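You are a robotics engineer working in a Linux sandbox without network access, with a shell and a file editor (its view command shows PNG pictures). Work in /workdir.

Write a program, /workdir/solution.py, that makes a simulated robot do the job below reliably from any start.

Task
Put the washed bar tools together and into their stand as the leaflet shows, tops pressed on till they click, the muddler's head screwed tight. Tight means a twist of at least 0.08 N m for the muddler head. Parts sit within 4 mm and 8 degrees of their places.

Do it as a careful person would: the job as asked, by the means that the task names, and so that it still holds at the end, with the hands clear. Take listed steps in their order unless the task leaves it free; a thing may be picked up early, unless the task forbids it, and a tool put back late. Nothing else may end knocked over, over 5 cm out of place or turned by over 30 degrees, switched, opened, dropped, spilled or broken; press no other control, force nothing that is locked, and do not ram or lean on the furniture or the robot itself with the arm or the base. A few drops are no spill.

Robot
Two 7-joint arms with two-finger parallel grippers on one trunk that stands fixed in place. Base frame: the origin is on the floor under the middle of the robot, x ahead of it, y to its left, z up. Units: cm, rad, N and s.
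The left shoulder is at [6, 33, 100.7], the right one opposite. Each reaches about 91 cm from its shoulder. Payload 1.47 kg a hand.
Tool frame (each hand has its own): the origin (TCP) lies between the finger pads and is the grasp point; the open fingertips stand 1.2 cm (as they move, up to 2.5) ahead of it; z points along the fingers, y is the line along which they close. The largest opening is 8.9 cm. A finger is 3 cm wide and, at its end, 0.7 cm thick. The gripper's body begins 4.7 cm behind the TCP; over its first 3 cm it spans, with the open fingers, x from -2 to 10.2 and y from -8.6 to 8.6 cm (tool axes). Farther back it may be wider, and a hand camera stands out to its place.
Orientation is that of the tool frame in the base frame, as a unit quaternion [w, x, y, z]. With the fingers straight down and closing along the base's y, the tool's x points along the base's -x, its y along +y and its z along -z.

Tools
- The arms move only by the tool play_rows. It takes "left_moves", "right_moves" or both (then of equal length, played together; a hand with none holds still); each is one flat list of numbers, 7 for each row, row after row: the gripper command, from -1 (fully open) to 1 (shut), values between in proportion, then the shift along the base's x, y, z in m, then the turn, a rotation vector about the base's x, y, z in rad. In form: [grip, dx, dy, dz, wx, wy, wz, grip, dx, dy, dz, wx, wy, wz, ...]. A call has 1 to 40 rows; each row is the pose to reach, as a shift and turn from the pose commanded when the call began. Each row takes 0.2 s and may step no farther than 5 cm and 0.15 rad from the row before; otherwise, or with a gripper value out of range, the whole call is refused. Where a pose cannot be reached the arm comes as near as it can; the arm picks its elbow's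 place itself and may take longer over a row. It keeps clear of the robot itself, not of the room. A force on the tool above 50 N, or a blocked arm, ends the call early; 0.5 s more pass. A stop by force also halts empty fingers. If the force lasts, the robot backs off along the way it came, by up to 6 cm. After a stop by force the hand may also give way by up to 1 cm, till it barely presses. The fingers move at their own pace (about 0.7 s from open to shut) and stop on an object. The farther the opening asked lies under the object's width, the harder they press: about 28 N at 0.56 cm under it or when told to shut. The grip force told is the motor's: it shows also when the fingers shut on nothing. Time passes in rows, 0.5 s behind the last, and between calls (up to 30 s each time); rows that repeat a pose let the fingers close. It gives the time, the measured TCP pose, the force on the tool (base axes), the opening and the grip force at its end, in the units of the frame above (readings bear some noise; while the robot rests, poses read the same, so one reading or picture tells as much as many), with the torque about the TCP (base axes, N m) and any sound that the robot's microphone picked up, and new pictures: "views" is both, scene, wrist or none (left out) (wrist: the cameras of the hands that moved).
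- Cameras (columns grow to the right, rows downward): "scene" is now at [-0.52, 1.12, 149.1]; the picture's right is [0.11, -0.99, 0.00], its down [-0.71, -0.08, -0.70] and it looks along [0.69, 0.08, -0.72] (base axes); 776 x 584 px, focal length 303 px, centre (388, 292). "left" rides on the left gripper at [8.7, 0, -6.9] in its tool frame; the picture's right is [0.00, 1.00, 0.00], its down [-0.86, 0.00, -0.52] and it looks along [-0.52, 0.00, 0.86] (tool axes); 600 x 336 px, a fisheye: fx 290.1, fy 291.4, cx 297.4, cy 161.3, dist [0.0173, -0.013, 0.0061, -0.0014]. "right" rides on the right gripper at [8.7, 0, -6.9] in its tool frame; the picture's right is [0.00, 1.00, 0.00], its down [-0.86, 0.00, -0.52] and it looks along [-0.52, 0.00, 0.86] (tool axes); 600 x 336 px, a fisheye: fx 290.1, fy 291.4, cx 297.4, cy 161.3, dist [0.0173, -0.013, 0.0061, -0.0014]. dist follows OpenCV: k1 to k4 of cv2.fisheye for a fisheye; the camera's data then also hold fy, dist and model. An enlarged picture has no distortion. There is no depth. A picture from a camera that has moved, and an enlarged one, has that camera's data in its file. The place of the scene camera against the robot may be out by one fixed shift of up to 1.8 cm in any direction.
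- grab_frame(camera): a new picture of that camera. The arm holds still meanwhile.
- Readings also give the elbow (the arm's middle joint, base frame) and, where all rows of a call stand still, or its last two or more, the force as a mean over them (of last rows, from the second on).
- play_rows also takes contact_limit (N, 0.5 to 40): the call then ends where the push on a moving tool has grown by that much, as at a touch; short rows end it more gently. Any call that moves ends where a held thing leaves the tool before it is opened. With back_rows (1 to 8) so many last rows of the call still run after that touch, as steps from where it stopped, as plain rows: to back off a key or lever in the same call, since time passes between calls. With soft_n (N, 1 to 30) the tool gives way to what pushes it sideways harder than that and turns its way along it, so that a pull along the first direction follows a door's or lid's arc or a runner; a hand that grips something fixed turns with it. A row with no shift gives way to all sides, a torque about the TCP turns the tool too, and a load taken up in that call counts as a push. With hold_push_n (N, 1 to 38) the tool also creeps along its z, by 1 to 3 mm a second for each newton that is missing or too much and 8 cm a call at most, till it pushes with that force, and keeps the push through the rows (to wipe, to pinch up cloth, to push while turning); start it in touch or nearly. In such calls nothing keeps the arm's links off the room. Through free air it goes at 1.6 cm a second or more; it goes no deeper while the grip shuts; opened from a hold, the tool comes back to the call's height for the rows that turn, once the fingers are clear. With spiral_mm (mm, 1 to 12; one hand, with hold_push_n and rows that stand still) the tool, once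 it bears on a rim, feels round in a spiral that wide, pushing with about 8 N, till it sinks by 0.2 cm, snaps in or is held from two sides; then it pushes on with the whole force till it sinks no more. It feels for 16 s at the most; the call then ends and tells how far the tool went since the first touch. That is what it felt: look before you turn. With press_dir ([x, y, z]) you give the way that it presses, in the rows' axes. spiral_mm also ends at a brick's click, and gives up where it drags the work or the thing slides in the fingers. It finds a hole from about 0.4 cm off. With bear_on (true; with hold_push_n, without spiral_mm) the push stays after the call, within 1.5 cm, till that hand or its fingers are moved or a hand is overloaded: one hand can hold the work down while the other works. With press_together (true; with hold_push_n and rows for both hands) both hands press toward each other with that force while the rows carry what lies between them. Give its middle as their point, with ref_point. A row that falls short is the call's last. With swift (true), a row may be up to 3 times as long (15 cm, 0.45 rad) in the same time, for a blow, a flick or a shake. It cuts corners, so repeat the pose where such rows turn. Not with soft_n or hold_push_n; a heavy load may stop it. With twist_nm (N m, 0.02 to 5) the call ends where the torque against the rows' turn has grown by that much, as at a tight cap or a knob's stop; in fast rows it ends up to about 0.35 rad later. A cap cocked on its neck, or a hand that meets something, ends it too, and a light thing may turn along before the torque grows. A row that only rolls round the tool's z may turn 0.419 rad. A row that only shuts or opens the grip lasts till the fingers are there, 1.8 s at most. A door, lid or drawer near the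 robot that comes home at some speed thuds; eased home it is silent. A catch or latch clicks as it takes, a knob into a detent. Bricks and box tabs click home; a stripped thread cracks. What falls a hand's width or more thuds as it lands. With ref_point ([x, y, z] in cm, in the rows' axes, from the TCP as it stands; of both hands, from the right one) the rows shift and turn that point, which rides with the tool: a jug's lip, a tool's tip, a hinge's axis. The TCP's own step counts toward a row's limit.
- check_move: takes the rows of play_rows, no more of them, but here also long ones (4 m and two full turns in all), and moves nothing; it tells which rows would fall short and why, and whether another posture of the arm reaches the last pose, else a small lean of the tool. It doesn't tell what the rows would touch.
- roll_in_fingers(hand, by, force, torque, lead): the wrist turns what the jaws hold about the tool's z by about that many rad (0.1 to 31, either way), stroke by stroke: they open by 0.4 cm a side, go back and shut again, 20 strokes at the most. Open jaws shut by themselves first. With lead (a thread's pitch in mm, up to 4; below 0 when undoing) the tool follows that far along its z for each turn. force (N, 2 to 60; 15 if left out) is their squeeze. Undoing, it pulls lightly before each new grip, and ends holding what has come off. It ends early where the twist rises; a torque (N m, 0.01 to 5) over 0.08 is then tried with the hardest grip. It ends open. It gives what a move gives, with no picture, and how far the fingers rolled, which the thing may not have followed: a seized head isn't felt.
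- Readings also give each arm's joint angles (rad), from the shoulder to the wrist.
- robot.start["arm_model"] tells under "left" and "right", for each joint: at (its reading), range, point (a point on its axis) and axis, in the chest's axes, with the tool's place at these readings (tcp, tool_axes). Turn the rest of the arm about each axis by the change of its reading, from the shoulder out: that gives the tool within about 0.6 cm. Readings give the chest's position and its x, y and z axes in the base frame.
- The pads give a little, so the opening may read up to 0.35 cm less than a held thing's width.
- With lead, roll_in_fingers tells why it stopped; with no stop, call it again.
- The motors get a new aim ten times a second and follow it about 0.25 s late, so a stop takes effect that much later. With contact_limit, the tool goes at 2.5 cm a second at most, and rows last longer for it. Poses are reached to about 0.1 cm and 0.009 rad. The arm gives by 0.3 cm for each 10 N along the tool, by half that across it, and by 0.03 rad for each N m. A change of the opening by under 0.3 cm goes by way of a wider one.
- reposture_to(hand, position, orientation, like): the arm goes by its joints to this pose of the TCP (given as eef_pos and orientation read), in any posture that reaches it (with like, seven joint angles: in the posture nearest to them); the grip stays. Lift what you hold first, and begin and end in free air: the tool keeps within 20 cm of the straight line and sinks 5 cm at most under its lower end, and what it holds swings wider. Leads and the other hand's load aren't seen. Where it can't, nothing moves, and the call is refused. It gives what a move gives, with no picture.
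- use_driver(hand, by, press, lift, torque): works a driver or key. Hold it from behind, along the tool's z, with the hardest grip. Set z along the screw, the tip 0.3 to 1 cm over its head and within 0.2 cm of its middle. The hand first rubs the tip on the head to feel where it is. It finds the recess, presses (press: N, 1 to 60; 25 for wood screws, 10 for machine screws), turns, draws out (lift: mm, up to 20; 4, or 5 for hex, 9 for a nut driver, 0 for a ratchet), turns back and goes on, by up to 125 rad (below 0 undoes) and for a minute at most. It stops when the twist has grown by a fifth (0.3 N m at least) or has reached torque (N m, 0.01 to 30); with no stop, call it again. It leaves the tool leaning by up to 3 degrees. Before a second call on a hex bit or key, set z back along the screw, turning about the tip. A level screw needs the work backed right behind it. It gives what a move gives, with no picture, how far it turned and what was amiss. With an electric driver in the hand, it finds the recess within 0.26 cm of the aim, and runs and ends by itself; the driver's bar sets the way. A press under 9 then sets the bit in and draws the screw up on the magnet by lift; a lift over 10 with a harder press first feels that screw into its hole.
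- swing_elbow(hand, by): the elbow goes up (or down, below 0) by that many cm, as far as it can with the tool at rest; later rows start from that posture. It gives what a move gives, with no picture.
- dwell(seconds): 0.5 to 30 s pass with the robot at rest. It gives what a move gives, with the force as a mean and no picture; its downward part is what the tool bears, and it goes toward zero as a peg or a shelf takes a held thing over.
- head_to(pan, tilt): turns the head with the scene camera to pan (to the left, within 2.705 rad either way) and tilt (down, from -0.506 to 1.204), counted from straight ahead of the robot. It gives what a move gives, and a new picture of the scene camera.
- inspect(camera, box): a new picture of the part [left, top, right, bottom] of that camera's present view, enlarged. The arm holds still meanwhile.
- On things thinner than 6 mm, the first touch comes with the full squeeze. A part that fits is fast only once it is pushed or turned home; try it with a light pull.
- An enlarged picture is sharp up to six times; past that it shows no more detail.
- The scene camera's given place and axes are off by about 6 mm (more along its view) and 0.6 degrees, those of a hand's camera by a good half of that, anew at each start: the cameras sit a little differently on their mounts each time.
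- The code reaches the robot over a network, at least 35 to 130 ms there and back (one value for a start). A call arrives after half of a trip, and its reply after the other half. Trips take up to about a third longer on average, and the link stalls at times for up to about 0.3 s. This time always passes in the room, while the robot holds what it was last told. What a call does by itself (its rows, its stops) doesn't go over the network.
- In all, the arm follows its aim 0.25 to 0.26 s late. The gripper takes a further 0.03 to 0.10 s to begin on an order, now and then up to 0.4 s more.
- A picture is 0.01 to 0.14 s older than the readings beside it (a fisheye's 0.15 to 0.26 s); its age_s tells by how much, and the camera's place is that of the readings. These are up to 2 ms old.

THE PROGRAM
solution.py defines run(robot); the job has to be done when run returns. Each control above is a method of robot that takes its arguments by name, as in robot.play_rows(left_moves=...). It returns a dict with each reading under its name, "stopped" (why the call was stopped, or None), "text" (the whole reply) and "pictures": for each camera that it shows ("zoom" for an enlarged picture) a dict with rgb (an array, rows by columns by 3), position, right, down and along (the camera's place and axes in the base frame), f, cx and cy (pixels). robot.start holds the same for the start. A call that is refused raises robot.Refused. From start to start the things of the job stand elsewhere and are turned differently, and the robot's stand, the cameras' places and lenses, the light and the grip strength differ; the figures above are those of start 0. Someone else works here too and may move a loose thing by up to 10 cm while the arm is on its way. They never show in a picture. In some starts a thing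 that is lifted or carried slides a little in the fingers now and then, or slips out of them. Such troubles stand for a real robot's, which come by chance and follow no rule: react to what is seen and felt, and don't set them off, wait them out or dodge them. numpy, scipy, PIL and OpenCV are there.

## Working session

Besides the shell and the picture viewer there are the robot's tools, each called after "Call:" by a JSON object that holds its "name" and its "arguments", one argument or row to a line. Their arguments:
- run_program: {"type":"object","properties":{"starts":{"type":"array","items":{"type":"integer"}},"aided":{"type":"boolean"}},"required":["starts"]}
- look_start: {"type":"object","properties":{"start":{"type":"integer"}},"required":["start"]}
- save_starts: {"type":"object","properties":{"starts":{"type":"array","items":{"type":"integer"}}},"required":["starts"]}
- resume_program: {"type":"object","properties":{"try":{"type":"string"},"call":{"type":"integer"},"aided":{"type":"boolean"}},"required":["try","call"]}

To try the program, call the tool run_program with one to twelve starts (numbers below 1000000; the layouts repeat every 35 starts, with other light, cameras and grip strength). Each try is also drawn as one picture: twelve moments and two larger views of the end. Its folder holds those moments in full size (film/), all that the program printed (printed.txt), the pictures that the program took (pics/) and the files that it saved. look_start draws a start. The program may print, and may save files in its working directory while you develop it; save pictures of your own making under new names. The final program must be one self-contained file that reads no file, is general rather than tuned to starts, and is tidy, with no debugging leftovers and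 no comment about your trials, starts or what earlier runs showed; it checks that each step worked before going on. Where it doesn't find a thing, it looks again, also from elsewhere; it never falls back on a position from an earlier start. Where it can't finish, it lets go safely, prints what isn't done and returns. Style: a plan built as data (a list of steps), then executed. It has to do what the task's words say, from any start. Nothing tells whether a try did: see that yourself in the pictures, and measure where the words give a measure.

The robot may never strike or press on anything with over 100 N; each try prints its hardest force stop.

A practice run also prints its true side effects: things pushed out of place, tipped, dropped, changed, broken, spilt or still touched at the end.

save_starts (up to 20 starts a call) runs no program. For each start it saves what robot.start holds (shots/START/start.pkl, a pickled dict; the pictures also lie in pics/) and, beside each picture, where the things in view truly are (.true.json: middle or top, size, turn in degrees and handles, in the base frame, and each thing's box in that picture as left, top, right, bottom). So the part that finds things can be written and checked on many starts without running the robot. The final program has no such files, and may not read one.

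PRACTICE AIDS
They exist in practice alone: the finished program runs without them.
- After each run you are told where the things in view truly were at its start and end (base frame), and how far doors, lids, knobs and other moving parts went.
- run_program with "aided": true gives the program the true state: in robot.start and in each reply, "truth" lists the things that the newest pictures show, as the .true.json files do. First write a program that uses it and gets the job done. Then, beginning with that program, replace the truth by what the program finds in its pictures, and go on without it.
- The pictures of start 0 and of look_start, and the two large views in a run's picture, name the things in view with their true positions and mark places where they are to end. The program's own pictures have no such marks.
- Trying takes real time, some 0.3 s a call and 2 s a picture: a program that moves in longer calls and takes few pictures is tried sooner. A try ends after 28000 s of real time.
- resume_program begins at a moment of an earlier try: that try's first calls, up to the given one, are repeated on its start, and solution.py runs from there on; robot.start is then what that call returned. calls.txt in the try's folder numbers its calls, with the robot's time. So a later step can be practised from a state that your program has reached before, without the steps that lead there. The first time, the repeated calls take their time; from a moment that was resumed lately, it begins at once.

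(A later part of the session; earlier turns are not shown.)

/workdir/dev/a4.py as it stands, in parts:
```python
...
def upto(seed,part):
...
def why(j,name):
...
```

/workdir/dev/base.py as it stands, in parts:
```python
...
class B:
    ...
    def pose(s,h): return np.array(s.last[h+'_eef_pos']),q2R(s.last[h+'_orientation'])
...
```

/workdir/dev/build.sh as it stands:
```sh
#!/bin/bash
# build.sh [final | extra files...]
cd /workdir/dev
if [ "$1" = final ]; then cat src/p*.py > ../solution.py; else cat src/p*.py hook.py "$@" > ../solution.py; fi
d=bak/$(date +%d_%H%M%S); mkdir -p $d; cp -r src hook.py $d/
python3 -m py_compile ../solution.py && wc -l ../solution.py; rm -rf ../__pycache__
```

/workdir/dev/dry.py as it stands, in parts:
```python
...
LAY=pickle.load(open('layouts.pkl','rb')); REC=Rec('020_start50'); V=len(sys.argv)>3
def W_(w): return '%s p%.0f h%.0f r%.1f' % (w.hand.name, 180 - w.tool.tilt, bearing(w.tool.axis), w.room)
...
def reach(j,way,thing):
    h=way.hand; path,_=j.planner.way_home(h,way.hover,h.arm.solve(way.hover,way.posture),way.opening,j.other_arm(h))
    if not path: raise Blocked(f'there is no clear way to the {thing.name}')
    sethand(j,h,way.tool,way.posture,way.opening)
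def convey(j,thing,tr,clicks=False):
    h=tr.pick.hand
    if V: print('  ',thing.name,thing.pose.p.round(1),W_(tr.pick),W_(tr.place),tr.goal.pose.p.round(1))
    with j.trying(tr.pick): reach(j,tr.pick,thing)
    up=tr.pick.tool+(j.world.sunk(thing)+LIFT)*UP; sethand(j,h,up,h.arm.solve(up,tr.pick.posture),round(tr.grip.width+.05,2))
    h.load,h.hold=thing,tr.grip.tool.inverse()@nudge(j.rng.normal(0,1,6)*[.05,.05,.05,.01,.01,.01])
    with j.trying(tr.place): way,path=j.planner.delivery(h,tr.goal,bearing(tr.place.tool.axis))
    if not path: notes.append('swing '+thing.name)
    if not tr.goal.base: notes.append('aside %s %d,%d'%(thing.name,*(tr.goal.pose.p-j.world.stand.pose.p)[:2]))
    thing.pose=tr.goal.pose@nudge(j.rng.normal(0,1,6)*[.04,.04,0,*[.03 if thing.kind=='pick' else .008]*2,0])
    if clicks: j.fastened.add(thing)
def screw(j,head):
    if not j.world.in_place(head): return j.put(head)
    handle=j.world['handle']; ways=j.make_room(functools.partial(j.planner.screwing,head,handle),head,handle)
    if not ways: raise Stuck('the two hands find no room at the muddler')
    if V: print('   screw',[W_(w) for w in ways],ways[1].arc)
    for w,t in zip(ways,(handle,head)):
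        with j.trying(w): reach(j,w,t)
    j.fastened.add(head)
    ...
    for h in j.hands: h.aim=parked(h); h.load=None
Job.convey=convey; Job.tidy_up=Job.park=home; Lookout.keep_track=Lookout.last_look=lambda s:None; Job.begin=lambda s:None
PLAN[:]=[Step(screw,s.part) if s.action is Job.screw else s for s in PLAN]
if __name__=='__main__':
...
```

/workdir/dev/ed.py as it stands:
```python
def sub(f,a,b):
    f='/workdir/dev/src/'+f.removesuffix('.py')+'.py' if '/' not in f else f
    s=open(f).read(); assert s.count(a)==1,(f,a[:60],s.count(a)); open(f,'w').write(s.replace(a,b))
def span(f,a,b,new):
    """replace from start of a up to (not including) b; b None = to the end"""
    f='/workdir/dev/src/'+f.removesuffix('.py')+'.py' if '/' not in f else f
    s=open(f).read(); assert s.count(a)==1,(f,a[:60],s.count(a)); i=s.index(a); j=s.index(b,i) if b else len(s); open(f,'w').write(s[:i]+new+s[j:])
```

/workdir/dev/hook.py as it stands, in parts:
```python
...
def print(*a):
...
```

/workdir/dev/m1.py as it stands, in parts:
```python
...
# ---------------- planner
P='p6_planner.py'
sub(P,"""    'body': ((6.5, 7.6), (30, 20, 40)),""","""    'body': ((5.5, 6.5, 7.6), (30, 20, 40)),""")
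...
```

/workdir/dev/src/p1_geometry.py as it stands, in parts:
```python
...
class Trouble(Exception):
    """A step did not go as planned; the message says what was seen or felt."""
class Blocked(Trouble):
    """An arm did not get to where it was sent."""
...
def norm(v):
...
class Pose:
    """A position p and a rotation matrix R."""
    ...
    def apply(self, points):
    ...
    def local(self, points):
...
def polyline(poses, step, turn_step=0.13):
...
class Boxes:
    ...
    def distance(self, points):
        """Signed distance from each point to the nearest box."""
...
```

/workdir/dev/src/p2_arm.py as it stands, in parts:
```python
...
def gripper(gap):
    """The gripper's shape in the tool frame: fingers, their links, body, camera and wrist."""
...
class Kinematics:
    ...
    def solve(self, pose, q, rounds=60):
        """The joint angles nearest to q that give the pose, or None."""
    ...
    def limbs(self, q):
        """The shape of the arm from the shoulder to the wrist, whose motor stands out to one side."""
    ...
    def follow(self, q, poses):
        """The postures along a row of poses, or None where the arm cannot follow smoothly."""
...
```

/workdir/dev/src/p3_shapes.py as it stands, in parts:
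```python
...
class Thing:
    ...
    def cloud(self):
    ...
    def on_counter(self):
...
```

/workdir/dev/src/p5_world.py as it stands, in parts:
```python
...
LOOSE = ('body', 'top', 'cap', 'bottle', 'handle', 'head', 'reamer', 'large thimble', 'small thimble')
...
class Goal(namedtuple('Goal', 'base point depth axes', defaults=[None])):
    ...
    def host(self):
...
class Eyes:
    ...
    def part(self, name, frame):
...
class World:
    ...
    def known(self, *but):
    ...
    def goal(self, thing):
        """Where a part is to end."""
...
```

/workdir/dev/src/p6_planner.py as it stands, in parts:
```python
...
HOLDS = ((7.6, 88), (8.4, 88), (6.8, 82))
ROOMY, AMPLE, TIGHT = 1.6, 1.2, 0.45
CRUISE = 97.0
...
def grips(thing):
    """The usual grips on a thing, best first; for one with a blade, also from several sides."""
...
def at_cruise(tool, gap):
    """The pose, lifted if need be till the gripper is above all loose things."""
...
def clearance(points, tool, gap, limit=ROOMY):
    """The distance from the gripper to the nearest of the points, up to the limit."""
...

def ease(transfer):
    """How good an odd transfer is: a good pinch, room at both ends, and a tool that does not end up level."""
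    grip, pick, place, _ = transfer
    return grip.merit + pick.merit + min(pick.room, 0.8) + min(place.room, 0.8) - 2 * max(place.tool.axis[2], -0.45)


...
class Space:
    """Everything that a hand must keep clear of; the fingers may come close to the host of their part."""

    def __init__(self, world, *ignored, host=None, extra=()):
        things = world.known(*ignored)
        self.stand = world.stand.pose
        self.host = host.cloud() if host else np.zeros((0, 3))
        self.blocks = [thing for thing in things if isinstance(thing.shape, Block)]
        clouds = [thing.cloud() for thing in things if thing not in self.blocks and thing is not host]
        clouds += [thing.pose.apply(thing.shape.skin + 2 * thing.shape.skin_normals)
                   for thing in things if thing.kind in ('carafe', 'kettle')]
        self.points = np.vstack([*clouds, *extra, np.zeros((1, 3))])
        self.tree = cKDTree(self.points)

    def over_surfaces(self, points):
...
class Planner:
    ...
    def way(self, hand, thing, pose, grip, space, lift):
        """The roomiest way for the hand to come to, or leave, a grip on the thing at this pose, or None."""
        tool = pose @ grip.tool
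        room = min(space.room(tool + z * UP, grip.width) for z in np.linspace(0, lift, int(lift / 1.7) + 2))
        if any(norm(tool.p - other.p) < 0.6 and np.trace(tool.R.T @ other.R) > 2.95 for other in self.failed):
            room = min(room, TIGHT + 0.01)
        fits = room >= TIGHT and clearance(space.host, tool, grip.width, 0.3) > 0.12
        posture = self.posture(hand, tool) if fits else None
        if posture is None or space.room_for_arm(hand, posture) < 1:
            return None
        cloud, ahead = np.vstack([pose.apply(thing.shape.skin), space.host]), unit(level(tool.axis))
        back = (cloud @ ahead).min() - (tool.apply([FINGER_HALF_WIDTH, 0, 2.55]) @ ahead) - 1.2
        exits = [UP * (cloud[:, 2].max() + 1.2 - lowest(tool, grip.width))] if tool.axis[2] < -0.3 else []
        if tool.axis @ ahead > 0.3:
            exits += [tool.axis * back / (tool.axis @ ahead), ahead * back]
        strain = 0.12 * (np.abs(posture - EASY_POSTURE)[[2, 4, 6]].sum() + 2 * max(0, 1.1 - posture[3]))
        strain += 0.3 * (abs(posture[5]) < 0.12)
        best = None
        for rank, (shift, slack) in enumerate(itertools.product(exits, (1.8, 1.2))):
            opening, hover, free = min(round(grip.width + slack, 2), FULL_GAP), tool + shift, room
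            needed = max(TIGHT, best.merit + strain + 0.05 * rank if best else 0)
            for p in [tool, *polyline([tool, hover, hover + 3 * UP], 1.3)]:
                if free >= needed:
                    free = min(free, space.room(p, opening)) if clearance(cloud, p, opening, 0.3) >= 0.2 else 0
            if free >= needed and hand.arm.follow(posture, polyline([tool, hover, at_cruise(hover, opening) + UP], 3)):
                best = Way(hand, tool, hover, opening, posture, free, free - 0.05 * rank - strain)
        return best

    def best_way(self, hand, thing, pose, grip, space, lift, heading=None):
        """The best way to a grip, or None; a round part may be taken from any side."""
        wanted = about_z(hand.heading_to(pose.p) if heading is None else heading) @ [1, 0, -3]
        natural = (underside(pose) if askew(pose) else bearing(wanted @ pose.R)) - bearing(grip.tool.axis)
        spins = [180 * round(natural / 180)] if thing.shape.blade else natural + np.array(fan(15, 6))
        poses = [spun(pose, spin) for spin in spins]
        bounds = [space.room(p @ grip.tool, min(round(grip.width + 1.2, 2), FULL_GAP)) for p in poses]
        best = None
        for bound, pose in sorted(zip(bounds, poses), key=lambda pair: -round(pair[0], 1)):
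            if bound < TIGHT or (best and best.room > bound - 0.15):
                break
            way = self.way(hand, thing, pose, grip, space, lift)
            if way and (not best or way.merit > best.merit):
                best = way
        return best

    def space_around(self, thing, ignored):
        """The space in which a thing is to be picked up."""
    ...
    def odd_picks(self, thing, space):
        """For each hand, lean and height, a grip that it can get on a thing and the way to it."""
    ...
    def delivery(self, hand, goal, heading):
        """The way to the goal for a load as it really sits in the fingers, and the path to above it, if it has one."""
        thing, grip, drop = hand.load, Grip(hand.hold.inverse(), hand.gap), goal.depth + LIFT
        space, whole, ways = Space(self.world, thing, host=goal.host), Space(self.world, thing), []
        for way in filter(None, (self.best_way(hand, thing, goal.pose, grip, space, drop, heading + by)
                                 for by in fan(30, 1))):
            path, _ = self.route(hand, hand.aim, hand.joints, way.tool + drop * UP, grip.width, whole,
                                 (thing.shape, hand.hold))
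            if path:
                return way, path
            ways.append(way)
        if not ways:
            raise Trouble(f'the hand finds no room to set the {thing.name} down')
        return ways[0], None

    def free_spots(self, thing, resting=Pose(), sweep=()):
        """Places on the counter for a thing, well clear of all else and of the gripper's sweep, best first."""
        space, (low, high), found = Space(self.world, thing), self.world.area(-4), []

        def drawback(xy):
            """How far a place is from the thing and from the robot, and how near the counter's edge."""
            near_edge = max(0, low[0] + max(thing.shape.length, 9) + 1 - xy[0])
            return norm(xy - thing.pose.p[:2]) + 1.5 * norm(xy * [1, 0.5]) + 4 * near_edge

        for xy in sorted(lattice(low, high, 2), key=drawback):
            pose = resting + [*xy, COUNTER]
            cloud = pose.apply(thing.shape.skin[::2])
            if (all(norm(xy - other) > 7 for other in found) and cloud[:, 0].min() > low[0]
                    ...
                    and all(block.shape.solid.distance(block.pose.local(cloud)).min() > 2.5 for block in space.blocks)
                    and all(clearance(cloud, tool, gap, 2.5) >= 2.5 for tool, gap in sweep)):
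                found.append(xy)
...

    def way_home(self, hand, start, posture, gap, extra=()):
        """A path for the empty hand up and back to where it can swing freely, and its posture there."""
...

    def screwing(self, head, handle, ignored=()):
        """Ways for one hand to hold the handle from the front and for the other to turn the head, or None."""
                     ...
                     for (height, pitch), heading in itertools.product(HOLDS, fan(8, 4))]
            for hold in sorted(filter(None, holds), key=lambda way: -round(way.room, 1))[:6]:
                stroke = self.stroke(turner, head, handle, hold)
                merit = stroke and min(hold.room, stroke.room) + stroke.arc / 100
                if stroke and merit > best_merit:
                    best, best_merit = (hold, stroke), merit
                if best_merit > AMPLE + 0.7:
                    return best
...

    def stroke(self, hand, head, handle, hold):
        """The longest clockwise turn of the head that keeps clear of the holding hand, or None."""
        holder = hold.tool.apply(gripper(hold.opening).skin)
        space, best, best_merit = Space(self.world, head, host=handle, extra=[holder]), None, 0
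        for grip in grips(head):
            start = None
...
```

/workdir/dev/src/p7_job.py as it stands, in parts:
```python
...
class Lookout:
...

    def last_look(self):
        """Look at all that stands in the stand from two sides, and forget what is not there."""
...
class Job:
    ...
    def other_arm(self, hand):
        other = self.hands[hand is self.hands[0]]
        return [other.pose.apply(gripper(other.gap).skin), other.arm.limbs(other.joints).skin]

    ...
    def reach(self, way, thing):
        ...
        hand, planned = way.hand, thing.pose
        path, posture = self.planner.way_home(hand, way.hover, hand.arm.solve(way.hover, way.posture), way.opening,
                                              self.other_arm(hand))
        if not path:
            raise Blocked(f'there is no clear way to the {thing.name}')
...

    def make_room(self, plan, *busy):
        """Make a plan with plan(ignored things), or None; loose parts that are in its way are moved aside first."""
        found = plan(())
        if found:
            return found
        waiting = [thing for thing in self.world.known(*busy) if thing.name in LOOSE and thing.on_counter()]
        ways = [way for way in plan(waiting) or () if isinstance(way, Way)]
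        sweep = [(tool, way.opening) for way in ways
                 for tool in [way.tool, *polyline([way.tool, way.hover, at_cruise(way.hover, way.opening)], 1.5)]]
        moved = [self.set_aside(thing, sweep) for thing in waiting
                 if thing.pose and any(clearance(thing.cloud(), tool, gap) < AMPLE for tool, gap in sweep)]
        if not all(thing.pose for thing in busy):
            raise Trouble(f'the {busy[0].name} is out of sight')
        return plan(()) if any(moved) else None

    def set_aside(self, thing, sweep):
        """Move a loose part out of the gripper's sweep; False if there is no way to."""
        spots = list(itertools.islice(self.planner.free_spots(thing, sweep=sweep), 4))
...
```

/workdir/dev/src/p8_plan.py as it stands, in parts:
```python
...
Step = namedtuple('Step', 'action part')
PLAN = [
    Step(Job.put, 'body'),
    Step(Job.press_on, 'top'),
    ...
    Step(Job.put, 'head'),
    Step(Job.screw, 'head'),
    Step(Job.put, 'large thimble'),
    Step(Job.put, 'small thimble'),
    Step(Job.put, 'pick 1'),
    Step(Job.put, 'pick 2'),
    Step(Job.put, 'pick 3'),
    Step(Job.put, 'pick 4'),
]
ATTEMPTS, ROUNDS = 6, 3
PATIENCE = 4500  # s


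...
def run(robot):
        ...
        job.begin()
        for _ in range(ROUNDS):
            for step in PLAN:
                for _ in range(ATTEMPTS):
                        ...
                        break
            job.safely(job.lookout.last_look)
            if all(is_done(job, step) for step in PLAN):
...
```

```bash
cd /workdir/dev && pkill -f dry.py; cat > _e.py <<'EOF'
from ed import *
P='p6_planner'
sub(P,'''def ease(transfer):''','''def sweep_of(way):
    """What the gripper and the arm pass through on a way, as (pose, boxes)."""
    tools = [way.tool, *polyline([way.tool, way.hover, at_cruise(way.hover, way.opening)], 1.5)]
    arm = way.hand.arm
    postures = arm.follow(way.posture, tools) or [way.posture]
    return [(tool, gripper(way.opening)) for tool in tools] + [(Pose(), arm.limbs(q)) for q in postures]


def is_swept(cloud, sweep, margin):
    return any(boxes.distance(pose.local(cloud)).min() < margin for pose, boxes in sweep)


def arm_clouds(hand, tool, gap, posture):
    return [tool.apply(gripper(gap).skin), hand.arm.limbs(posture).skin]


def ease(transfer):''')
sub(P,"""                    and all(clearance(cloud, tool, gap, 2.5) >= 2.5 for tool, gap in sweep)):""","""                    and not is_swept(cloud, sweep, 2.5)):""")
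sub(P,"well clear of all else and of the gripper's sweep, best first.","well clear of all else and of an arm's sweep, best first.")
sub(P,'''    """Everything that a hand must keep clear of; the fingers may come close to the host of their part."""

    def __init__(self, world, *ignored, host=None, extra=()):
        things = world.known(*ignored)
        self.stand = world.stand.pose
''','''    """Everything that a hand must keep clear of, and by how much; the fingers may come close to their part's host."""

    def __init__(self, world, *ignored, host=None, extra=(), least=TIGHT):
        things = world.known(*ignored)
        self.stand, self.least = world.stand.pose, least
''')
sub(P,"        fits = room >= TIGHT and clearance(space.host","        fits = room >= space.least and clearance(space.host")
sub(P,"            needed = max(TIGHT, best.merit","            needed = max(space.least, best.merit")
sub(P,"            if bound < TIGHT or (best and","            if bound < space.least or (best and")
sub(P,"        space, whole, ways = Space(self.world, thing, host=goal.host), Space(self.world, thing), []","        space, whole, ways = Space(self.world, thing, host=goal.host, least=SNUG), Space(self.world, thing), []")
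sub(P,"ROOMY, AMPLE, TIGHT = 1.6, 1.2, 0.45","ROOMY, AMPLE, TIGHT, SNUG = 1.6, 1.2, 0.45, 0.3")
sub(P,"            raise Trouble(f'the hand finds no room to set","            raise Blocked(f'the hand finds no room to set")
sub(P,'''    def screwing(self, head''','''    def approach(self, way, extra=()):
        """The path from the start of a way back to where the hand can swing freely, and its posture there."""
        hand = way.hand
        return self.way_home(hand, way.hover, hand.arm.solve(way.hover, way.posture), way.opening, extra)

    def screwing(self, head''')
sub(P,'''            for hold in sorted(filter(None, holds), key=lambda way: -round(way.room, 1))[:6]:
                stroke = self.stroke(turner, head, handle, hold)
                merit = stroke and min(hold.room, stroke.room) + stroke.arc / 100
                if stroke and merit > best_merit:
''','''            for hold in sorted(filter(None, holds), key=lambda way: -round(way.room, 1))[:6]:
                holding_arm = arm_clouds(holder, hold.tool, hold.opening, hold.posture)
                stroke = self.stroke(turner, head, Space(self.world, head, *ignored, host=handle, extra=holding_arm))
                merit = stroke and min(hold.room, stroke.room) + stroke.arc / 100
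                if stroke and merit > best_merit and self.approach(hold)[0] and self.approach(stroke, holding_arm)[0]:
''')
sub(P,'''    def stroke(self, hand, head, handle, hold):
        """The longest clockwise turn of the head that keeps clear of the holding hand, or None."""
        holder = hold.tool.apply(gripper(hold.opening).skin)
        space, best, best_merit = Space(self.world, head, host=handle, extra=[holder]), None, 0
''','''    def stroke(self, hand, head, space):
        """The longest clockwise turn of the head that there is room for, or None."""
        best, best_merit = None, 0
''')
J='p7_job'
sub(J,"        return [other.pose.apply(gripper(other.gap).skin), other.arm.limbs(other.joints).skin]","        return arm_clouds(other, other.pose, other.gap, other.joints)")
sub(J,'''        path, posture = self.planner.way_home(hand, way.hover, hand.arm.solve(way.hover, way.posture), way.opening,
                                              self.other_arm(hand))
''','''        path, posture = self.planner.approach(way, self.other_arm(hand))
''')
sub(J,'''        ways = [way for way in plan(waiting) or () if isinstance(way, Way)]
        sweep = [(tool, way.opening) for way in ways
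                 for tool in [way.tool, *polyline([way.tool, way.hover, at_cruise(way.hover, way.opening)], 1.5)]]
        moved = [self.set_aside(thing, sweep) for thing in waiting
                 if thing.pose and any(clearance(thing.cloud(), tool, gap) < AMPLE for tool, gap in sweep)]
''','''        sweep = [piece for way in plan(waiting) or () if isinstance(way, Way) for piece in sweep_of(way)]
        moved = [self.set_aside(thing, sweep) for thing in waiting
                 if thing.pose and is_swept(thing.cloud(), sweep, AMPLE)]
''')
sub(J,"Move a loose part out of the gripper's sweep;","Move a loose part out of an arm's sweep;")
EOF
python3 _e.py; sed -i 's/path,_=j.planner.way_home(h,way.hover,h.arm.solve(way.hover,way.posture),way.opening,j.other_arm(h))/path,_=j.planner.approach(way,j.other_arm(h))/' dry.py
sed -i "s|    if V: print('  ',thing.name|    if min(tr.pick.room,tr.place.room)<.65: notes.append('tight %s %s %s'%(thing.name,W_(tr.pick),W_(tr.place)))\n&|; s|    if V: print('   screw'|    if min(w.room for w in ways)<.7 or ways[1].arc<70: notes.append('tight screw %s %d'%([W_(w) for w in ways],ways[1].arc))\n&|" dry.py
export OMP_NUM_THREADS=1; (timeout 570 python3 dry.py 100 150 > out/dry_a.txt 2>&1 &) ; for s in 11 58 4 68 0; do python3 dry.py $s $((s+1)) | cut -c1-300; done;  timeout 490 python3 dry.py 150 195 > out/dry_b.txt 2>&1; cat out/dry_[ab].txt | wc -l; cat out/dry_[ab].txt | grep -E '!.*!|tight|swing|not done' | cut -c1-250
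```

```text
11 [71.  2.] 12s aside reamer 5,-39; !all done
58 [66. 12.] 13s aside reamer -5,-39; aside large thimble -13,5; !all done
4 [56. -3.] 9s tight screw ['left p82 h16 r0.5', 'right p14 h69 r0.9'] 90; tight pick 3 left p25 h-51 r1.6 left p25 h-46 r0.5; !all done
68 [56.  2.] 16s !the hand finds no room to set the stirrer 2 down; tight stirrer 2 left p33 h-3 r1.0 left p33 h-6 r0.5; !the hand finds no room to set the stirrer 2 down; tight stirrer 2 left p33 h-3 r1.0 left p33 h-6 r0.5; !all done
0 [56. -8.] 7s tight pick 3 right p40 h4 r1.6 right p40 h80 r0.5; !all done
92
103 [71. -8.] 9s tight pick 3 right p40 h5 r1.6 right p40 h75 r0.5; !all done
108 [56.  2.] 10s aside large thimble -11,-16; tight pick 3 left p17 h-52 r1.6 left p17 h-42 r0.6; !all done
114 [66.  7.] 8s tight julep right p46 h41 r0.5 right p46 h42 r1.6; aside large thimble -13,-14; tight pick 3 right p40 h19 r1.6 right p40 h75 r0.5; !all done
115 [71.  7.] 10s tight screw ['left p88 h-8 r0.5', 'right p22 h39 r0.9'] 70; tight pick 3 left p25 h-37 r1.6 left p25 h-46 r0.6; !all done
117 [61. 12.] 11s aside handle -3,15; aside reamer 6,-39; tight screw ['left p88 h8 r0.5', 'right p14 h57 r1.5'] 90; !all done
119 [71. 12.] 14s aside handle -3,15; aside reamer -5,-39; tight screw ['left p88 h-0 r1.0', 'right p21 h50 r1.1'] 60; !all done
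126 [66. -3.] 8s tight pick 3 left p25 h-47 r1.6 left p25 h-55 r0.5; !the hand finds no room to set the pick 3 down; tight pick 3 left p33 h-47 r1.6 left p33 h5 r0.6; !all done
130 [66.  2.] 12s tight julep right p46 h43 r0.5 right p46 h42 r1.6; aside large thimble -13,-14; swing small thimble; !all done
131 [71.  2.] 9s aside large thimble -13,4; tight pick 3 left p33 h-40 r1.6 left p33 h-64 r0.6; !all done
132 [56.  7.] 8s !the hand finds no room to set the julep down; tight julep right p46 h48 r1.2 right p46 h48 r0.5; !all done
133 [61.  7.] 11s tight julep right p46 h45 r0.5 right p46 h42 r1.6; !all done
135 [71.  7.] 12s tight stirrer 2 left p40 h-17 r0.5 left p40 h-18 r0.5; !the hand finds no room to set the stirrer 2 down; tight stirrer 2 left p40 h-17 r0.5 left p40 h-18 r0.5; tight julep right p46 h43 r0.5 right p46 h42 r1.6; tight screw ['left p
139 [71. 12.] 11s tight screw ['left p88 h0 r0.9', 'right p23 h51 r1.0'] 60; !all done
149 [61.  2.] 8s tight julep right p46 h39 r0.5 right p46 h42 r1.6; !all done
151 [71.  2.] 8s aside large thimble -13,4; aside small thimble -7,-35; tight pick 3 left p33 h-41 r1.6 left p33 h-64 r0.5; !all done
153 [61.  7.] 9s aside large thimble -7,17; aside small thimble -13,4; tight pick 3 left p25 h-42 r1.6 left p25 h-51 r0.5; !all done
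158 [66. 12.] 11s tight screw ['left p88 h16 r0.6', 'right p22 h59 r1.0'] 90; !all done
159 [71. 12.] 12s tight screw ['left p88 h-0 r1.1', 'right p22 h50 r1.2'] 60; !all done
165 [61. -3.] 13s aside large thimble -13,5; tight pick 3 left p33 h-48 r1.6 left p33 h-58 r0.6; !all done
170 [66.  2.] 9s tight stirrer 2 right p40 h-15 r0.6 right p40 h-18 r0.5; tight pick 3 left p25 h-27 r1.6 left p25 h-52 r0.6; !all done
171 [71.  2.] 11s tight stirrer 2 right p40 h-15 r0.6 right p40 h-18 r0.9; !all done
175 [71.  7.] 13s tight screw ['left p82 h-16 r1.0', 'right p22 h11 r1.0'] 40; !all done
177 [61. 12.] 10s tight top left p15 h70 r0.6 left p15 h-14 r1.6; tight cap left p15 h43 r0.5 left p15 h-14 r1.6; !all done
178 [66. 12.] 15s aside reamer -5,-39; tight screw ['left p88 h16 r0.5', 'right p21 h60 r1.1'] 90; tight pick 3 left p17 h-37 r1.6 left p17 h-44 r0.6; !all done
179 [71. 12.] 15s aside reamer -7,-39; aside large thimble -13,4; tight screw ['left p88 h-0 r1.2', 'right p22 h50 r1.1'] 60; !all done
183 [71. -8.] 39s !no grip on the cap keeps clear of the other things; tight screw ['left p88 h16 r0.6', 'right p22 h59 r0.8'] 90; !no grip on the cap keeps clear of the other things; !no grip on the cap keeps clear of the other things; !not done: pr
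188 [56.  2.] 12s tight screw ['left p88 h16 r0.6', 'right p13 h59 r1.4'] 90; !all done
```

```bash
cd /workdir/dev && cat > _e.py <<'EOF'
from ed import *
P='p6_planner'
sub(P,'''def sweep_of(way):''','''def ways_of(plan):
    return [way for way in plan or () if isinstance(way, Way)]


def least_room(plan):
    return min((way.room for way in ways_of(plan)), default=0)


def sweep_of(way):''')
sub(P,"ROOMY, AMPLE, TIGHT, SNUG = 1.6, 1.2, 0.45, 0.3","ROOMY, AMPLE, FAIR, TIGHT, SNUG = 1.6, 1.2, 0.7, 0.45, 0.3")
J='p7_job'
span(J,"    def make_room(self","    def set_aside(self",'''    def make_room(self, plan, *busy):
        """Make a plan with plan(ignored things), or None; loose parts that cramp it are moved aside first."""
        found = plan(())
        if least_room(found) >= FAIR:
            return found
        waiting = [thing for thing in self.world.known(*busy) if thing.name in LOOSE and thing.on_counter()]
        ideal = waiting and plan(waiting)
        if least_room(ideal) < least_room(found) + 0.3:
            return found
        sweep = [piece for way in ways_of(ideal) for piece in sweep_of(way)]
        moved = [self.set_aside(thing, sweep) for thing in waiting
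                 if thing.pose and is_swept(thing.cloud(), sweep, AMPLE)]
        if not all(thing.pose for thing in busy):
            raise Trouble(f'the {busy[0].name} is out of sight')
        return plan(()) if any(moved) else found

''')
sub('p8_plan','''    Step(Job.put, 'pick 1'),
    Step(Job.put, 'pick 2'),
    Step(Job.put, 'pick 3'),
    Step(Job.put, 'pick 4'),
''','''    Step(Job.put, 'pick 3'),
    Step(Job.put, 'pick 4'),
    Step(Job.put, 'pick 2'),
    Step(Job.put, 'pick 1'),
''')
EOF
python3 _e.py; export OMP_NUM_THREADS=1; (timeout 570 python3 dry.py 100 150 > out/dry_a.txt 2>&1 &) ; cat > a6.py <<'EOF'
from a4 import *
j=upto(183,'cap'); print([(t.name,(t.pose.p-j.world.stand.pose.p).round(1)[:2].tolist()) for t in j.world.known() if t.on_counter()]); why(j,'cap')
EOF
python3 a6.py; timeout 520 python3 dry.py 150 195 > out/dry_b.txt 2>&1; cat out/dry_[ab].txt | wc -l; cat out/dry_[ab].txt | grep -E '!.*!|tight|swing|not done' | cut -c1-250
```

```text
[('cap', [18.8, 29.7]), ('bottle', [-11.8, 27.4]), ('handle', [-12.4, 16.2]), ('head', [-18.0, -2.9]), ('reamer', [-5.1, 30.8]), ('large thimble', [-6.5, 22.2]), ('small thimble', [-13.3, -6.2]), ('red syrup', [-5.2, 38.3]), ('green syrup', [-13.8, 40.7]), ('carafe', [19.8, 15.2]), ('kettle', [24.9, -10.0]), ('cup 1', [-7.9, -55.9]), ('cup 2', [10.6, -51.6])]
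ignored 0
   left p25 h-26 r1.6 [0.46 0.76 0.   1.09 0.   0.85 0.  ] <- None None 
   left p35 h-26 r1.6 [ 0.46  0.63 -0.    1.41  0.    0.49  0.  ] <- None None 
   right p25 h25 r1.6 [ 0.15  0.77  0.47  1.15 -0.43  0.86  0.2 ] <- None None 
   right p35 h25 r1.6 [ 0.1   0.65  0.44  1.45 -0.46  0.52  0.28] <- None None 
ignored 6
   left p25 h-26 r1.6 [0.46 0.76 0.   1.09 0.   0.85 0.  ] <- None None 
   left p35 h-26 r1.6 [ 0.46  0.63 -0.    1.41  0.    0.49  0.  ] <- None None 
   right p25 h25 r1.6 [ 0.15  0.77  0.47  1.15 -0.43  0.86  0.2 ] <- None None 
   right p35 h25 r1.6 [ 0.1   0.65  0.44  1.45 -0.46  0.52  0.28] <- None None 
86
104 [56. -3.] 10s tight pick 1 right p25 h13 r1.6 right p25 h47 r0.6; !all done
106 [66. -3.] 10s aside large thimble -7,17; tight pick 1 right p17 h11 r1.6 right p17 h42 r0.6; !all done
119 [71. 12.] 15s aside handle -3,15; aside reamer -5,-39; tight screw ['left p88 h-0 r1.0', 'right p21 h50 r1.1'] 60; !all done
124 [56. -3.] 9s tight pick 2 right p25 h2 r1.6 right p25 h59 r0.5; !all done
129 [61.  2.] 8s tight pick 1 right p25 h18 r1.6 right p25 h49 r0.5; !all done
132 [56.  7.] 9s !the hand finds no room to set the julep down; tight julep right p46 h48 r1.2 right p46 h48 r0.5; !all done
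133 [61.  7.] 12s tight julep right p46 h45 r0.5 right p46 h42 r1.6; !all done
135 [71.  7.] 23s tight stirrer 2 left p40 h-17 r0.5 left p40 h-18 r0.5; !the hand finds no room to set the stirrer 2 down; tight stirrer 2 left p40 h-17 r0.5 left p40 h-18 r0.5; tight julep right p46 h43 r0.5 right p46 h42 r1.6; aside large thimble 
136 [56. 12.] 9s tight pick 1 left p25 h-46 r1.6 left p25 h-13 r0.5; !all done
139 [71. 12.] 11s tight screw ['left p88 h0 r0.9', 'right p23 h51 r1.0'] 60; !all done
144 [56. -3.] 11s aside large thimble -7,17; tight pick 1 right p25 h14 r1.6 right p25 h47 r0.6; !all done
151 [71.  2.] 9s aside large thimble -13,4; aside small thimble -7,-35; tight pick 1 right p17 h13 r1.6 right p17 h104 r0.6; !the hand finds no room to set the pick 1 down; tight pick 1 right p17 h13 r1.6 right p17 h104 r0.5; !all done
156 [56. 12.] 10s aside large thimble -13,5; tight pick 1 right p33 h30 r1.6 right p33 h59 r0.5; !all done
159 [71. 12.] 12s tight screw ['left p88 h-0 r1.1', 'right p22 h50 r1.2'] 60; !all done
168 [56.  2.] 12s aside reamer 7,-39; tight pick 1 right p17 h18 r1.6 right p17 h37 r0.6; !all done
169 [61.  2.] 9s tight pick 1 right p25 h17 r1.6 right p25 h49 r0.6; !all done
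170 [66.  2.] 12s tight stirrer 2 right p40 h-15 r0.6 right p40 h-18 r0.5; tight pick 1 right p17 h18 r1.6 right p17 h106 r0.6; !all done
171 [71.  2.] 14s tight stirrer 2 right p40 h-15 r0.6 right p40 h-18 r0.9; !all done
174 [66.  7.] 8s tight pick 1 right p25 h22 r1.6 right p25 h50 r0.6; !all done
175 [71.  7.] 13s tight screw ['left p82 h-16 r1.0', 'right p22 h11 r1.0'] 40; tight pick 1 right p25 h20 r1.6 right p25 h48 r0.6; !all done
177 [61. 12.] 11s aside handle -7,17; aside bottle -5,25; tight pick 2 right p17 h21 r1.6 right p17 h54 r0.5; tight pick 1 left p33 h-43 r1.6 left p33 h-10 r0.5; !all done
179 [71. 12.] 15s aside reamer -7,-39; aside large thimble -13,4; tight screw ['left p88 h-0 r1.2', 'right p22 h50 r1.1'] 60; !all done
183 [71. -8.] 29s !no grip on the cap keeps clear of the other things; aside small thimble -13,-14; !no grip on the cap keeps clear of the other things; !no grip on the cap keeps clear of the other things; !not done: press_on cap
187 [71. -3.] 10s aside large thimble -13,4; tight pick 1 right p17 h9 r1.6 right p17 h40 r0.6; !all done
```

```bash
cd /workdir/dev && cat > _e.py <<'EOF'
from ed import *
sub('p8_plan','''    Step(Job.put, 'pick 3'),
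    Step(Job.put, 'pick 4'),
    Step(Job.put, 'pick 2'),
    Step(Job.put, 'pick 1'),
''','''    Step(Job.put, 'pick 1'),
    Step(Job.put, 'pick 2'),
    Step(Job.put, 'pick 3'),
    Step(Job.put, 'pick 4'),
''')
EOF
python3 _e.py; export OMP_NUM_THREADS=1; cat > a7.py <<'EOF'
from a4 import *
far=[]
for k,d in LAY.items():
    for n in LOOSE:
        p=np.array(d[n][:2]); far.append((round(min(norm(p-[6,33]),norm(p-[6,-33])),1),n,p.round().tolist(),k))
print(sorted(far)[::-1][:8])
j=upto(3,'zzz'); w=j.world
for n in LOOSE:
    t=w[n]; old=t.pose; h=j.hands[0]; out=[]
    for kind in ('usual','odd'):
        best=None
        for x in range(80,98,1):
            t.pose=Pose([x,30,80]); sp=j.planner.space_around(t,())
            if kind=='usual': ws=[j.planner.best_way(h,t,t.pose,g,sp,3) for g in grips(t)]
            elif x%2: continue
            else: ws=[wy for g,wy in itertools.islice(j.planner.odd_picks(t,sp),1)] if x>=out[0][0] else []
            ws=[a for a in ws if a]
            if ws: best=(x,W_(ws[0]))
        out.append(best)
    print(n,out,flush=True); t.pose=old
EOF
timeout 570 python3 a7.py
```

```text
[(np.float64(84.4), 'bottle', [90.0, 25.0], 4), (np.float64(80.0), 'cap', [85.0, 43.0], 5), (np.float64(76.4), 'bottle', [82.0, 40.0], 2), (np.float64(74.5), 'bottle', [76.0, 8.0], 7), (np.float64(74.1), 'body', [80.0, 31.0], 6), (np.float64(73.1), 'reamer', [79.0, -25.0], 19), (np.float64(72.2), 'cap', [76.0, 17.0], 13), (np.float64(71.2), 'body', [75.0, 14.0], 4)]Traceback (most recent call last):
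  File "/workdir/dev/a7.py", line 7, in <module>
    j=upto(3,'zzz'); w=j.world
                       ^^^^^^^
AttributeError: 'NoneType' object has no attribute 'world'
```

```bash
cd /workdir/dev && export OMP_NUM_THREADS=1; sed -i "s/upto(3,'zzz')/upto(3,'pick 1')/" a7.py; (timeout 570 python3 dry.py 200 250 > out/dry_a.txt 2>&1 &); timeout 570 python3 a7.py | tail -n +2
```

```text
body [(92, 'left p40 h-2 r1.5'), (92, 'left p65 h30 r1.6')]
top [(91, 'left p35 h-2 r1.6'), (92, 'left p45 h-30 r0.8')]
cap [(87, 'left p25 h13 r1.3'), (90, 'left p65 h45 r1.0')]
bottle [(92, 'left p40 h-2 r1.6'), (94, 'left p55 h-30 r1.6')]
handle [(92, 'left p40 h-2 r1.6'), (94, 'left p65 h-30 r1.6')]
head [(89, 'left p30 h13 r1.3'), (90, 'left p65 h45 r0.8')]
reamer [(92, 'left p40 h-2 r1.6'), (92, 'left p65 h-45 r0.5')]
large thimble [(93, 'left p40 h-2 r1.6'), None]
small thimble [(90, 'left p40 h28 r1.6'), (90, 'left p65 h45 r0.7')]
```

```bash
cd /workdir/dev && cat > _e.py <<'EOF'
from ed import *
P='p8_plan'
sub(P,"PLAN = [\n","BACK_ROWS = [\n")
sub(P,"    Step(Job.screw, 'head'),\n","    Step(Job.screw, 'head'),\n]\nFRONT_ROW = [\n")
sub(P,"]\nATTEMPTS, ROUNDS = 6, 3\n","""]
PLAN = BACK_ROWS + FRONT_ROW
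# The front row bars the way to the muddler, so the back rows are checked and mended before it is begun.
ROUNDS = (BACK_ROWS, PLAN, PLAN, PLAN)
ATTEMPTS = 6
""")
sub(P,"        for _ in range(ROUNDS):\n            for step in PLAN:","        for steps in ROUNDS:\n            for step in steps:")
sub(P,"job.lookout.last_look","job.lookout.look_over")
sub('p7_job',"def last_look","def look_over")
EOF
python3 _e.py; sed -i 's/last_look/look_over/g' hook.py dry.py; cd ../runs; for d in 013_* 014_* 015_* 019_* 020_*; do n=$(grep -c "left the fingers" $d/trace.txt); s=$(grep "in hand" $d/trace.txt | grep -oP 'moved \[\K[^\]]*' | awk '{if ($3<-0.25) c++} END {print c+0}'); [ "$n$s" != 00 ] && echo "$d slides $s slips: $(grep -oP 'PRINT the \K.*(?= left the fingers)' $d/trace.txt | tr '\n' ',') $(tail -2 $d/trace.txt | head -1 | cut -c1-80)"; done; cat ../dev/out/dry_a.txt | wc -l;  cat ../dev/out/dry_a.txt | grep -E '!.*!|swing|not done' | cut -c1-250
```

```text
013_start1 slides 0 slips:  #2025 t3141 PRINT not done: put body, press_on top, press_on cap
013_start5 slides 2 slips:  #953 t1404 PRINT all done
013_start9 slides 2 slips:  #1940 t3298 PRINT not done: press_on top, press_on cap, put reamer, put large th
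015_start10 slides 0 slips:  #705 t1149 PRINT not done: press_on top, press_on cap
015_start11 slides 1 slips:  #824 t1195 PRINT all done
015_start12 slides 0 slips:  #660 t1156 PRINT not done: put body, press_on top, press_on cap, put handle, put
015_start16 slides 2 slips:  #715 t1117 PRINT all done
015_start17 slides 0 slips:  #755 t1175 PRINT all done
019_start10 slides 1 slips: bottle, #739 t1317 PRINT all done
019_start17 slides 1 slips: cap, #2521 t3754 PRINT not done: press_on cap
020_start17 slides 0 slips: top,reamer, #1072 t2113 PRINT not done: put reamer
020_start42 slides 2 slips:  #741 t1333 PRINT all done
020_start49 slides 1 slips:  #775 t1337 PRINT all done
020_start50 slides 1 slips: small thimble, #713 t1248 PRINT not done: screw head
16
```

```bash
cd /workdir/dev && pkill -f dry.py; export OMP_NUM_THREADS=1; (timeout 280 python3 dry.py 216 240 > out/dry_a.txt 2>&1 &); timeout 280 python3 dry.py 240 264 > out/dry_b.txt 2>&1; cat out/dry_[ab].txt | wc -l; cat out/dry_[ab].txt | grep -E '!.*!|swing|not done|Error' | cut -c1-250; awk 'length>120 {print FILENAME": "FNR": "length}' src/*.py; pkill -f dry.py; ./build.sh
```

```text
38
216 [56. 12.] 11s !(446, 'inspect', 'reposture_to'); !(446, 'inspect', 'reposture_to'); !(446, 'inspect', 'reposture_to'); !(446, 'inspect', 'reposture_to'); !(446, 'inspect', 'reposture_to'); !(446, 'inspect', 'reposture_to'); !all done
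217 [61. 12.] 13s !(446, 'inspect', 'reposture_to'); !(446, 'inspect', 'reposture_to'); !(446, 'inspect', 'reposture_to'); !(446, 'inspect', 'reposture_to'); !(446, 'inspect', 'reposture_to'); !(446, 'inspect', 'reposture_to'); !all done
218 [66. 12.] 21s aside reamer 5,-39; !(446, 'inspect', 'reposture_to'); !(446, 'inspect', 'reposture_to'); !(446, 'inspect', 'reposture_to'); !(446, 'inspect', 'reposture_to'); !(446, 'inspect', 'reposture_to'); !(446, 'inspect', 'reposture_to'); !a
219 [71. 12.] 25s aside large thimble -13,3; !(446, 'inspect', 'reposture_to'); !(446, 'inspect', 'reposture_to'); !(446, 'inspect', 'reposture_to'); !(446, 'inspect', 'reposture_to'); !(446, 'inspect', 'reposture_to'); !(446, 'inspect', 'reposture_t
220 [56. -8.] 20s tight stirrer 2 right p40 h-15 r0.5 right p40 h-18 r0.5; !(446, 'inspect', 'reposture_to'); !(446, 'inspect', 'reposture_to'); !(446, 'inspect', 'reposture_to'); !(446, 'inspect', 'reposture_to'); !(446, 'inspect', 'reposture_to'); 
221 [61. -8.] 18s !(446, 'inspect', 'reposture_to'); !(446, 'inspect', 'reposture_to'); !(446, 'inspect', 'reposture_to'); !(446, 'inspect', 'reposture_to'); !(446, 'inspect', 'reposture_to'); !(446, 'inspect', 'reposture_to'); !all done
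222 [66. -8.] 12s !(446, 'inspect', 'reposture_to'); !(446, 'inspect', 'reposture_to'); !(446, 'inspect', 'reposture_to'); !(446, 'inspect', 'reposture_to'); !(446, 'inspect', 'reposture_to'); !(446, 'inspect', 'reposture_to'); !all done
223 [71. -8.] 17s aside reamer -3,-39; !(446, 'inspect', 'reposture_to'); !(446, 'inspect', 'reposture_to'); !(446, 'inspect', 'reposture_to'); !(446, 'inspect', 'reposture_to'); !(446, 'inspect', 'reposture_to'); !(446, 'inspect', 'reposture_to'); t
224 [56. -3.] 15s !(446, 'inspect', 'reposture_to'); !(446, 'inspect', 'reposture_to'); !(446, 'inspect', 'reposture_to'); !(446, 'inspect', 'reposture_to'); !(446, 'inspect', 'reposture_to'); !(446, 'inspect', 'reposture_to'); !all done
225 [61. -3.] 10s !(446, 'inspect', 'reposture_to'); !(446, 'inspect', 'reposture_to'); !(446, 'inspect', 'reposture_to'); !(446, 'inspect', 'reposture_to'); !(446, 'inspect', 'reposture_to'); !(446, 'inspect', 'reposture_to'); tight pick 3 right p40
226 [66. -3.] 17s !(446, 'inspect', 'reposture_to'); !(446, 'inspect', 'reposture_to'); !(446, 'inspect', 'reposture_to'); !(446, 'inspect', 'reposture_to'); !(446, 'inspect', 'reposture_to'); !(446, 'inspect', 'reposture_to'); !all done
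227 [71. -3.] 14s aside large thimble -13,5; !(446, 'inspect', 'reposture_to'); !(446, 'inspect', 'reposture_to'); !(446, 'inspect', 'reposture_to'); !(446, 'inspect', 'reposture_to'); !(446, 'inspect', 'reposture_to'); !(446, 'inspect', 'reposture_t
228 [56.  2.] 15s aside bottle -11,15; aside reamer -11,-37; aside large thimble -13,5; aside small thimble -13,-15; !(446, 'inspect', 'reposture_to'); !(446, 'inspect', 'reposture_to'); !(446, 'inspect', 'reposture_to'); !(446, 'inspect', 'reposture
229 [61.  2.] 11s !(446, 'inspect', 'reposture_to'); !(446, 'inspect', 'reposture_to'); !(446, 'inspect', 'reposture_to'); !(446, 'inspect', 'reposture_to'); !(446, 'inspect', 'reposture_to'); !(446, 'inspect', 'reposture_to'); !all done
230 [66.  2.] 13s !(446, 'inspect', 'reposture_to'); !(446, 'inspect', 'reposture_to'); !(446, 'inspect', 'reposture_to'); !(446, 'inspect', 'reposture_to'); !(446, 'inspect', 'reposture_to'); !(446, 'inspect', 'reposture_to'); !all done
231 [71.  2.] 12s !(446, 'inspect', 'reposture_to'); !(446, 'inspect', 'reposture_to'); !(446, 'inspect', 'reposture_to'); !(446, 'inspect', 'reposture_to'); !(446, 'inspect', 'reposture_to'); !(446, 'inspect', 'reposture_to'); !all done
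232 [56.  7.] 14s aside reamer -11,-39; aside large thimble -13,4; !(446, 'inspect', 'reposture_to'); !(446, 'inspect', 'reposture_to'); !(446, 'inspect', 'reposture_to'); !(446, 'inspect', 'reposture_to'); !(446, 'inspect', 'reposture_to'); !(446, '
233 [61.  7.] 11s !(446, 'inspect', 'reposture_to'); !(446, 'inspect', 'reposture_to'); !(446, 'inspect', 'reposture_to'); !(446, 'inspect', 'reposture_to'); !(446, 'inspect', 'reposture_to'); !(446, 'inspect', 'reposture_to'); !all done
234 [66.  7.] 10s !(446, 'inspect', 'reposture_to'); !(446, 'inspect', 'reposture_to'); !(446, 'inspect', 'reposture_to'); !(446, 'inspect', 'reposture_to'); !(446, 'inspect', 'reposture_to'); !(446, 'inspect', 'reposture_to'); !all done
240 [56. -8.] 14s aside reamer 5,-39; !(446, 'inspect', 'reposture_to'); !(446, 'inspect', 'reposture_to'); !(446, 'inspect', 'reposture_to'); !(446, 'inspect', 'reposture_to'); !(446, 'inspect', 'reposture_to'); !(446, 'inspect', 'reposture_to'); ti
241 [61. -8.] 14s aside large thimble -7,17; !(446, 'inspect', 'reposture_to'); !(446, 'inspect', 'reposture_to'); !(446, 'inspect', 'reposture_to'); !(446, 'inspect', 'reposture_to'); !(446, 'inspect', 'reposture_to'); !(446, 'inspect', 'reposture_t
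242 [66. -8.] 13s !(446, 'inspect', 'reposture_to'); !(446, 'inspect', 'reposture_to'); !(446, 'inspect', 'reposture_to'); !(446, 'inspect', 'reposture_to'); !(446, 'inspect', 'reposture_to'); !(446, 'inspect', 'reposture_to'); !all done
243 [71. -8.] 12s aside reamer -9,-39; !(446, 'inspect', 'reposture_to'); !(446, 'inspect', 'reposture_to'); !(446, 'inspect', 'reposture_to'); !(446, 'inspect', 'reposture_to'); !(446, 'inspect', 'reposture_to'); !(446, 'inspect', 'reposture_to'); !
244 [56. -3.] 14s aside reamer -5,-39; aside large thimble -7,17; !(446, 'inspect', 'reposture_to'); !(446, 'inspect', 'reposture_to'); !(446, 'inspect', 'reposture_to'); !(446, 'inspect', 'reposture_to'); !(446, 'inspect', 'reposture_to'); !(446, 'i
245 [61. -3.] 16s !(446, 'inspect', 'reposture_to'); !(446, 'inspect', 'reposture_to'); !(446, 'inspect', 'reposture_to'); !(446, 'inspect', 'reposture_to'); !(446, 'inspect', 'reposture_to'); !(446, 'inspect', 'reposture_to'); !all done
246 [66. -3.] 15s !(446, 'inspect', 'reposture_to'); !(446, 'inspect', 'reposture_to'); !(446, 'inspect', 'reposture_to'); !(446, 'inspect', 'reposture_to'); !(446, 'inspect', 'reposture_to'); !(446, 'inspect', 'reposture_to'); !all done
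247 [71. -3.] 16s !(446, 'inspect', 'reposture_to'); !(446, 'inspect', 'reposture_to'); !(446, 'inspect', 'reposture_to'); !(446, 'inspect', 'reposture_to'); !(446, 'inspect', 'reposture_to'); !(446, 'inspect', 'reposture_to'); !all done
248 [56.  2.] 14s aside large thimble -13,3; !(446, 'inspect', 'reposture_to'); !(446, 'inspect', 'reposture_to'); !(446, 'inspect', 'reposture_to'); !(446, 'inspect', 'reposture_to'); !(446, 'inspect', 'reposture_to'); !(446, 'inspect', 'reposture_t
249 [61.  2.] 15s !(446, 'inspect', 'reposture_to'); !(446, 'inspect', 'reposture_to'); !(446, 'inspect', 'reposture_to'); !(446, 'inspect', 'reposture_to'); !(446, 'inspect', 'reposture_to'); !(446, 'inspect', 'reposture_to'); tight pick 3 right p40
250 [66.  2.] 16s !(446, 'inspect', 'reposture_to'); !(446, 'inspect', 'reposture_to'); !(446, 'inspect', 'reposture_to'); !(446, 'inspect', 'reposture_to'); !(446, 'inspect', 'reposture_to'); !(446, 'inspect', 'reposture_to'); tight small thimble le
251 [71.  2.] 16s aside reamer -1,-39; aside large thimble -13,4; !(446, 'inspect', 'reposture_to'); !(446, 'inspect', 'reposture_to'); !(446, 'inspect', 'reposture_to'); !(446, 'inspect', 'reposture_to'); !(446, 'inspect', 'reposture_to'); !(446, 'i
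252 [56.  7.] 15s aside reamer -7,-39; aside large thimble -13,4; !(446, 'inspect', 'reposture_to'); !(446, 'inspect', 'reposture_to'); !(446, 'inspect', 'reposture_to'); !(446, 'inspect', 'reposture_to'); !(446, 'inspect', 'reposture_to'); !(446, 'i
253 [61.  7.] 11s aside large thimble -13,5; !(446, 'inspect', 'reposture_to'); !(446, 'inspect', 'reposture_to'); !(446, 'inspect', 'reposture_to'); !(446, 'inspect', 'reposture_to'); !(446, 'inspect', 'reposture_to'); !(446, 'inspect', 'reposture_t
254 [66.  7.] 15s aside handle -7,27; !(446, 'inspect', 'reposture_to'); !(446, 'inspect', 'reposture_to'); !(446, 'inspect', 'reposture_to'); !(446, 'inspect', 'reposture_to'); !(446, 'inspect', 'reposture_to'); !(446, 'inspect', 'reposture_to'); !a
255 [71.  7.] 12s !(446, 'inspect', 'reposture_to'); !(446, 'inspect', 'reposture_to'); !(446, 'inspect', 'reposture_to'); !(446, 'inspect', 'reposture_to'); !(446, 'inspect', 'reposture_to'); !(446, 'inspect', 'reposture_to'); !all done
256 [56. 12.] 17s !(446, 'inspect', 'reposture_to'); !(446, 'inspect', 'reposture_to'); !(446, 'inspect', 'reposture_to'); !(446, 'inspect', 'reposture_to'); !(446, 'inspect', 'reposture_to'); !(446, 'inspect', 'reposture_to'); !all done
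257 [61. 12.] 10s !(446, 'inspect', 'reposture_to'); !(446, 'inspect', 'reposture_to'); !(446, 'inspect', 'reposture_to'); !(446, 'inspect', 'reposture_to'); !(446, 'inspect', 'reposture_to'); !(446, 'inspect', 'reposture_to'); !all done
258 [66. 12.] 17s aside reamer -3,-39; aside large thimble -13,5; aside small thimble -7,-33; !(446, 'inspect', 'reposture_to'); !(446, 'inspect', 'reposture_to'); !(446, 'inspect', 'reposture_to'); !(446, 'inspect', 'reposture_to'); !(446, 'inspect'
2657 ../solution.py
```

```bash
cd /workdir/dev && sed -i 's/^PLAN\[:\]=\[Step(screw,s.part) if s.action is Job.screw else s for s in PLAN\]/for L in (PLAN,BACK_ROWS): L[:]=[Step(screw,s.part) if s.action is Job.screw else s for s in L]/' dry.py; cat out/dry_[ab].txt | grep -c "all done"; OMP_NUM_THREADS=1 python3 dry.py 216 217
```

```text
38
216 [56. 12.] 8s !all done
```

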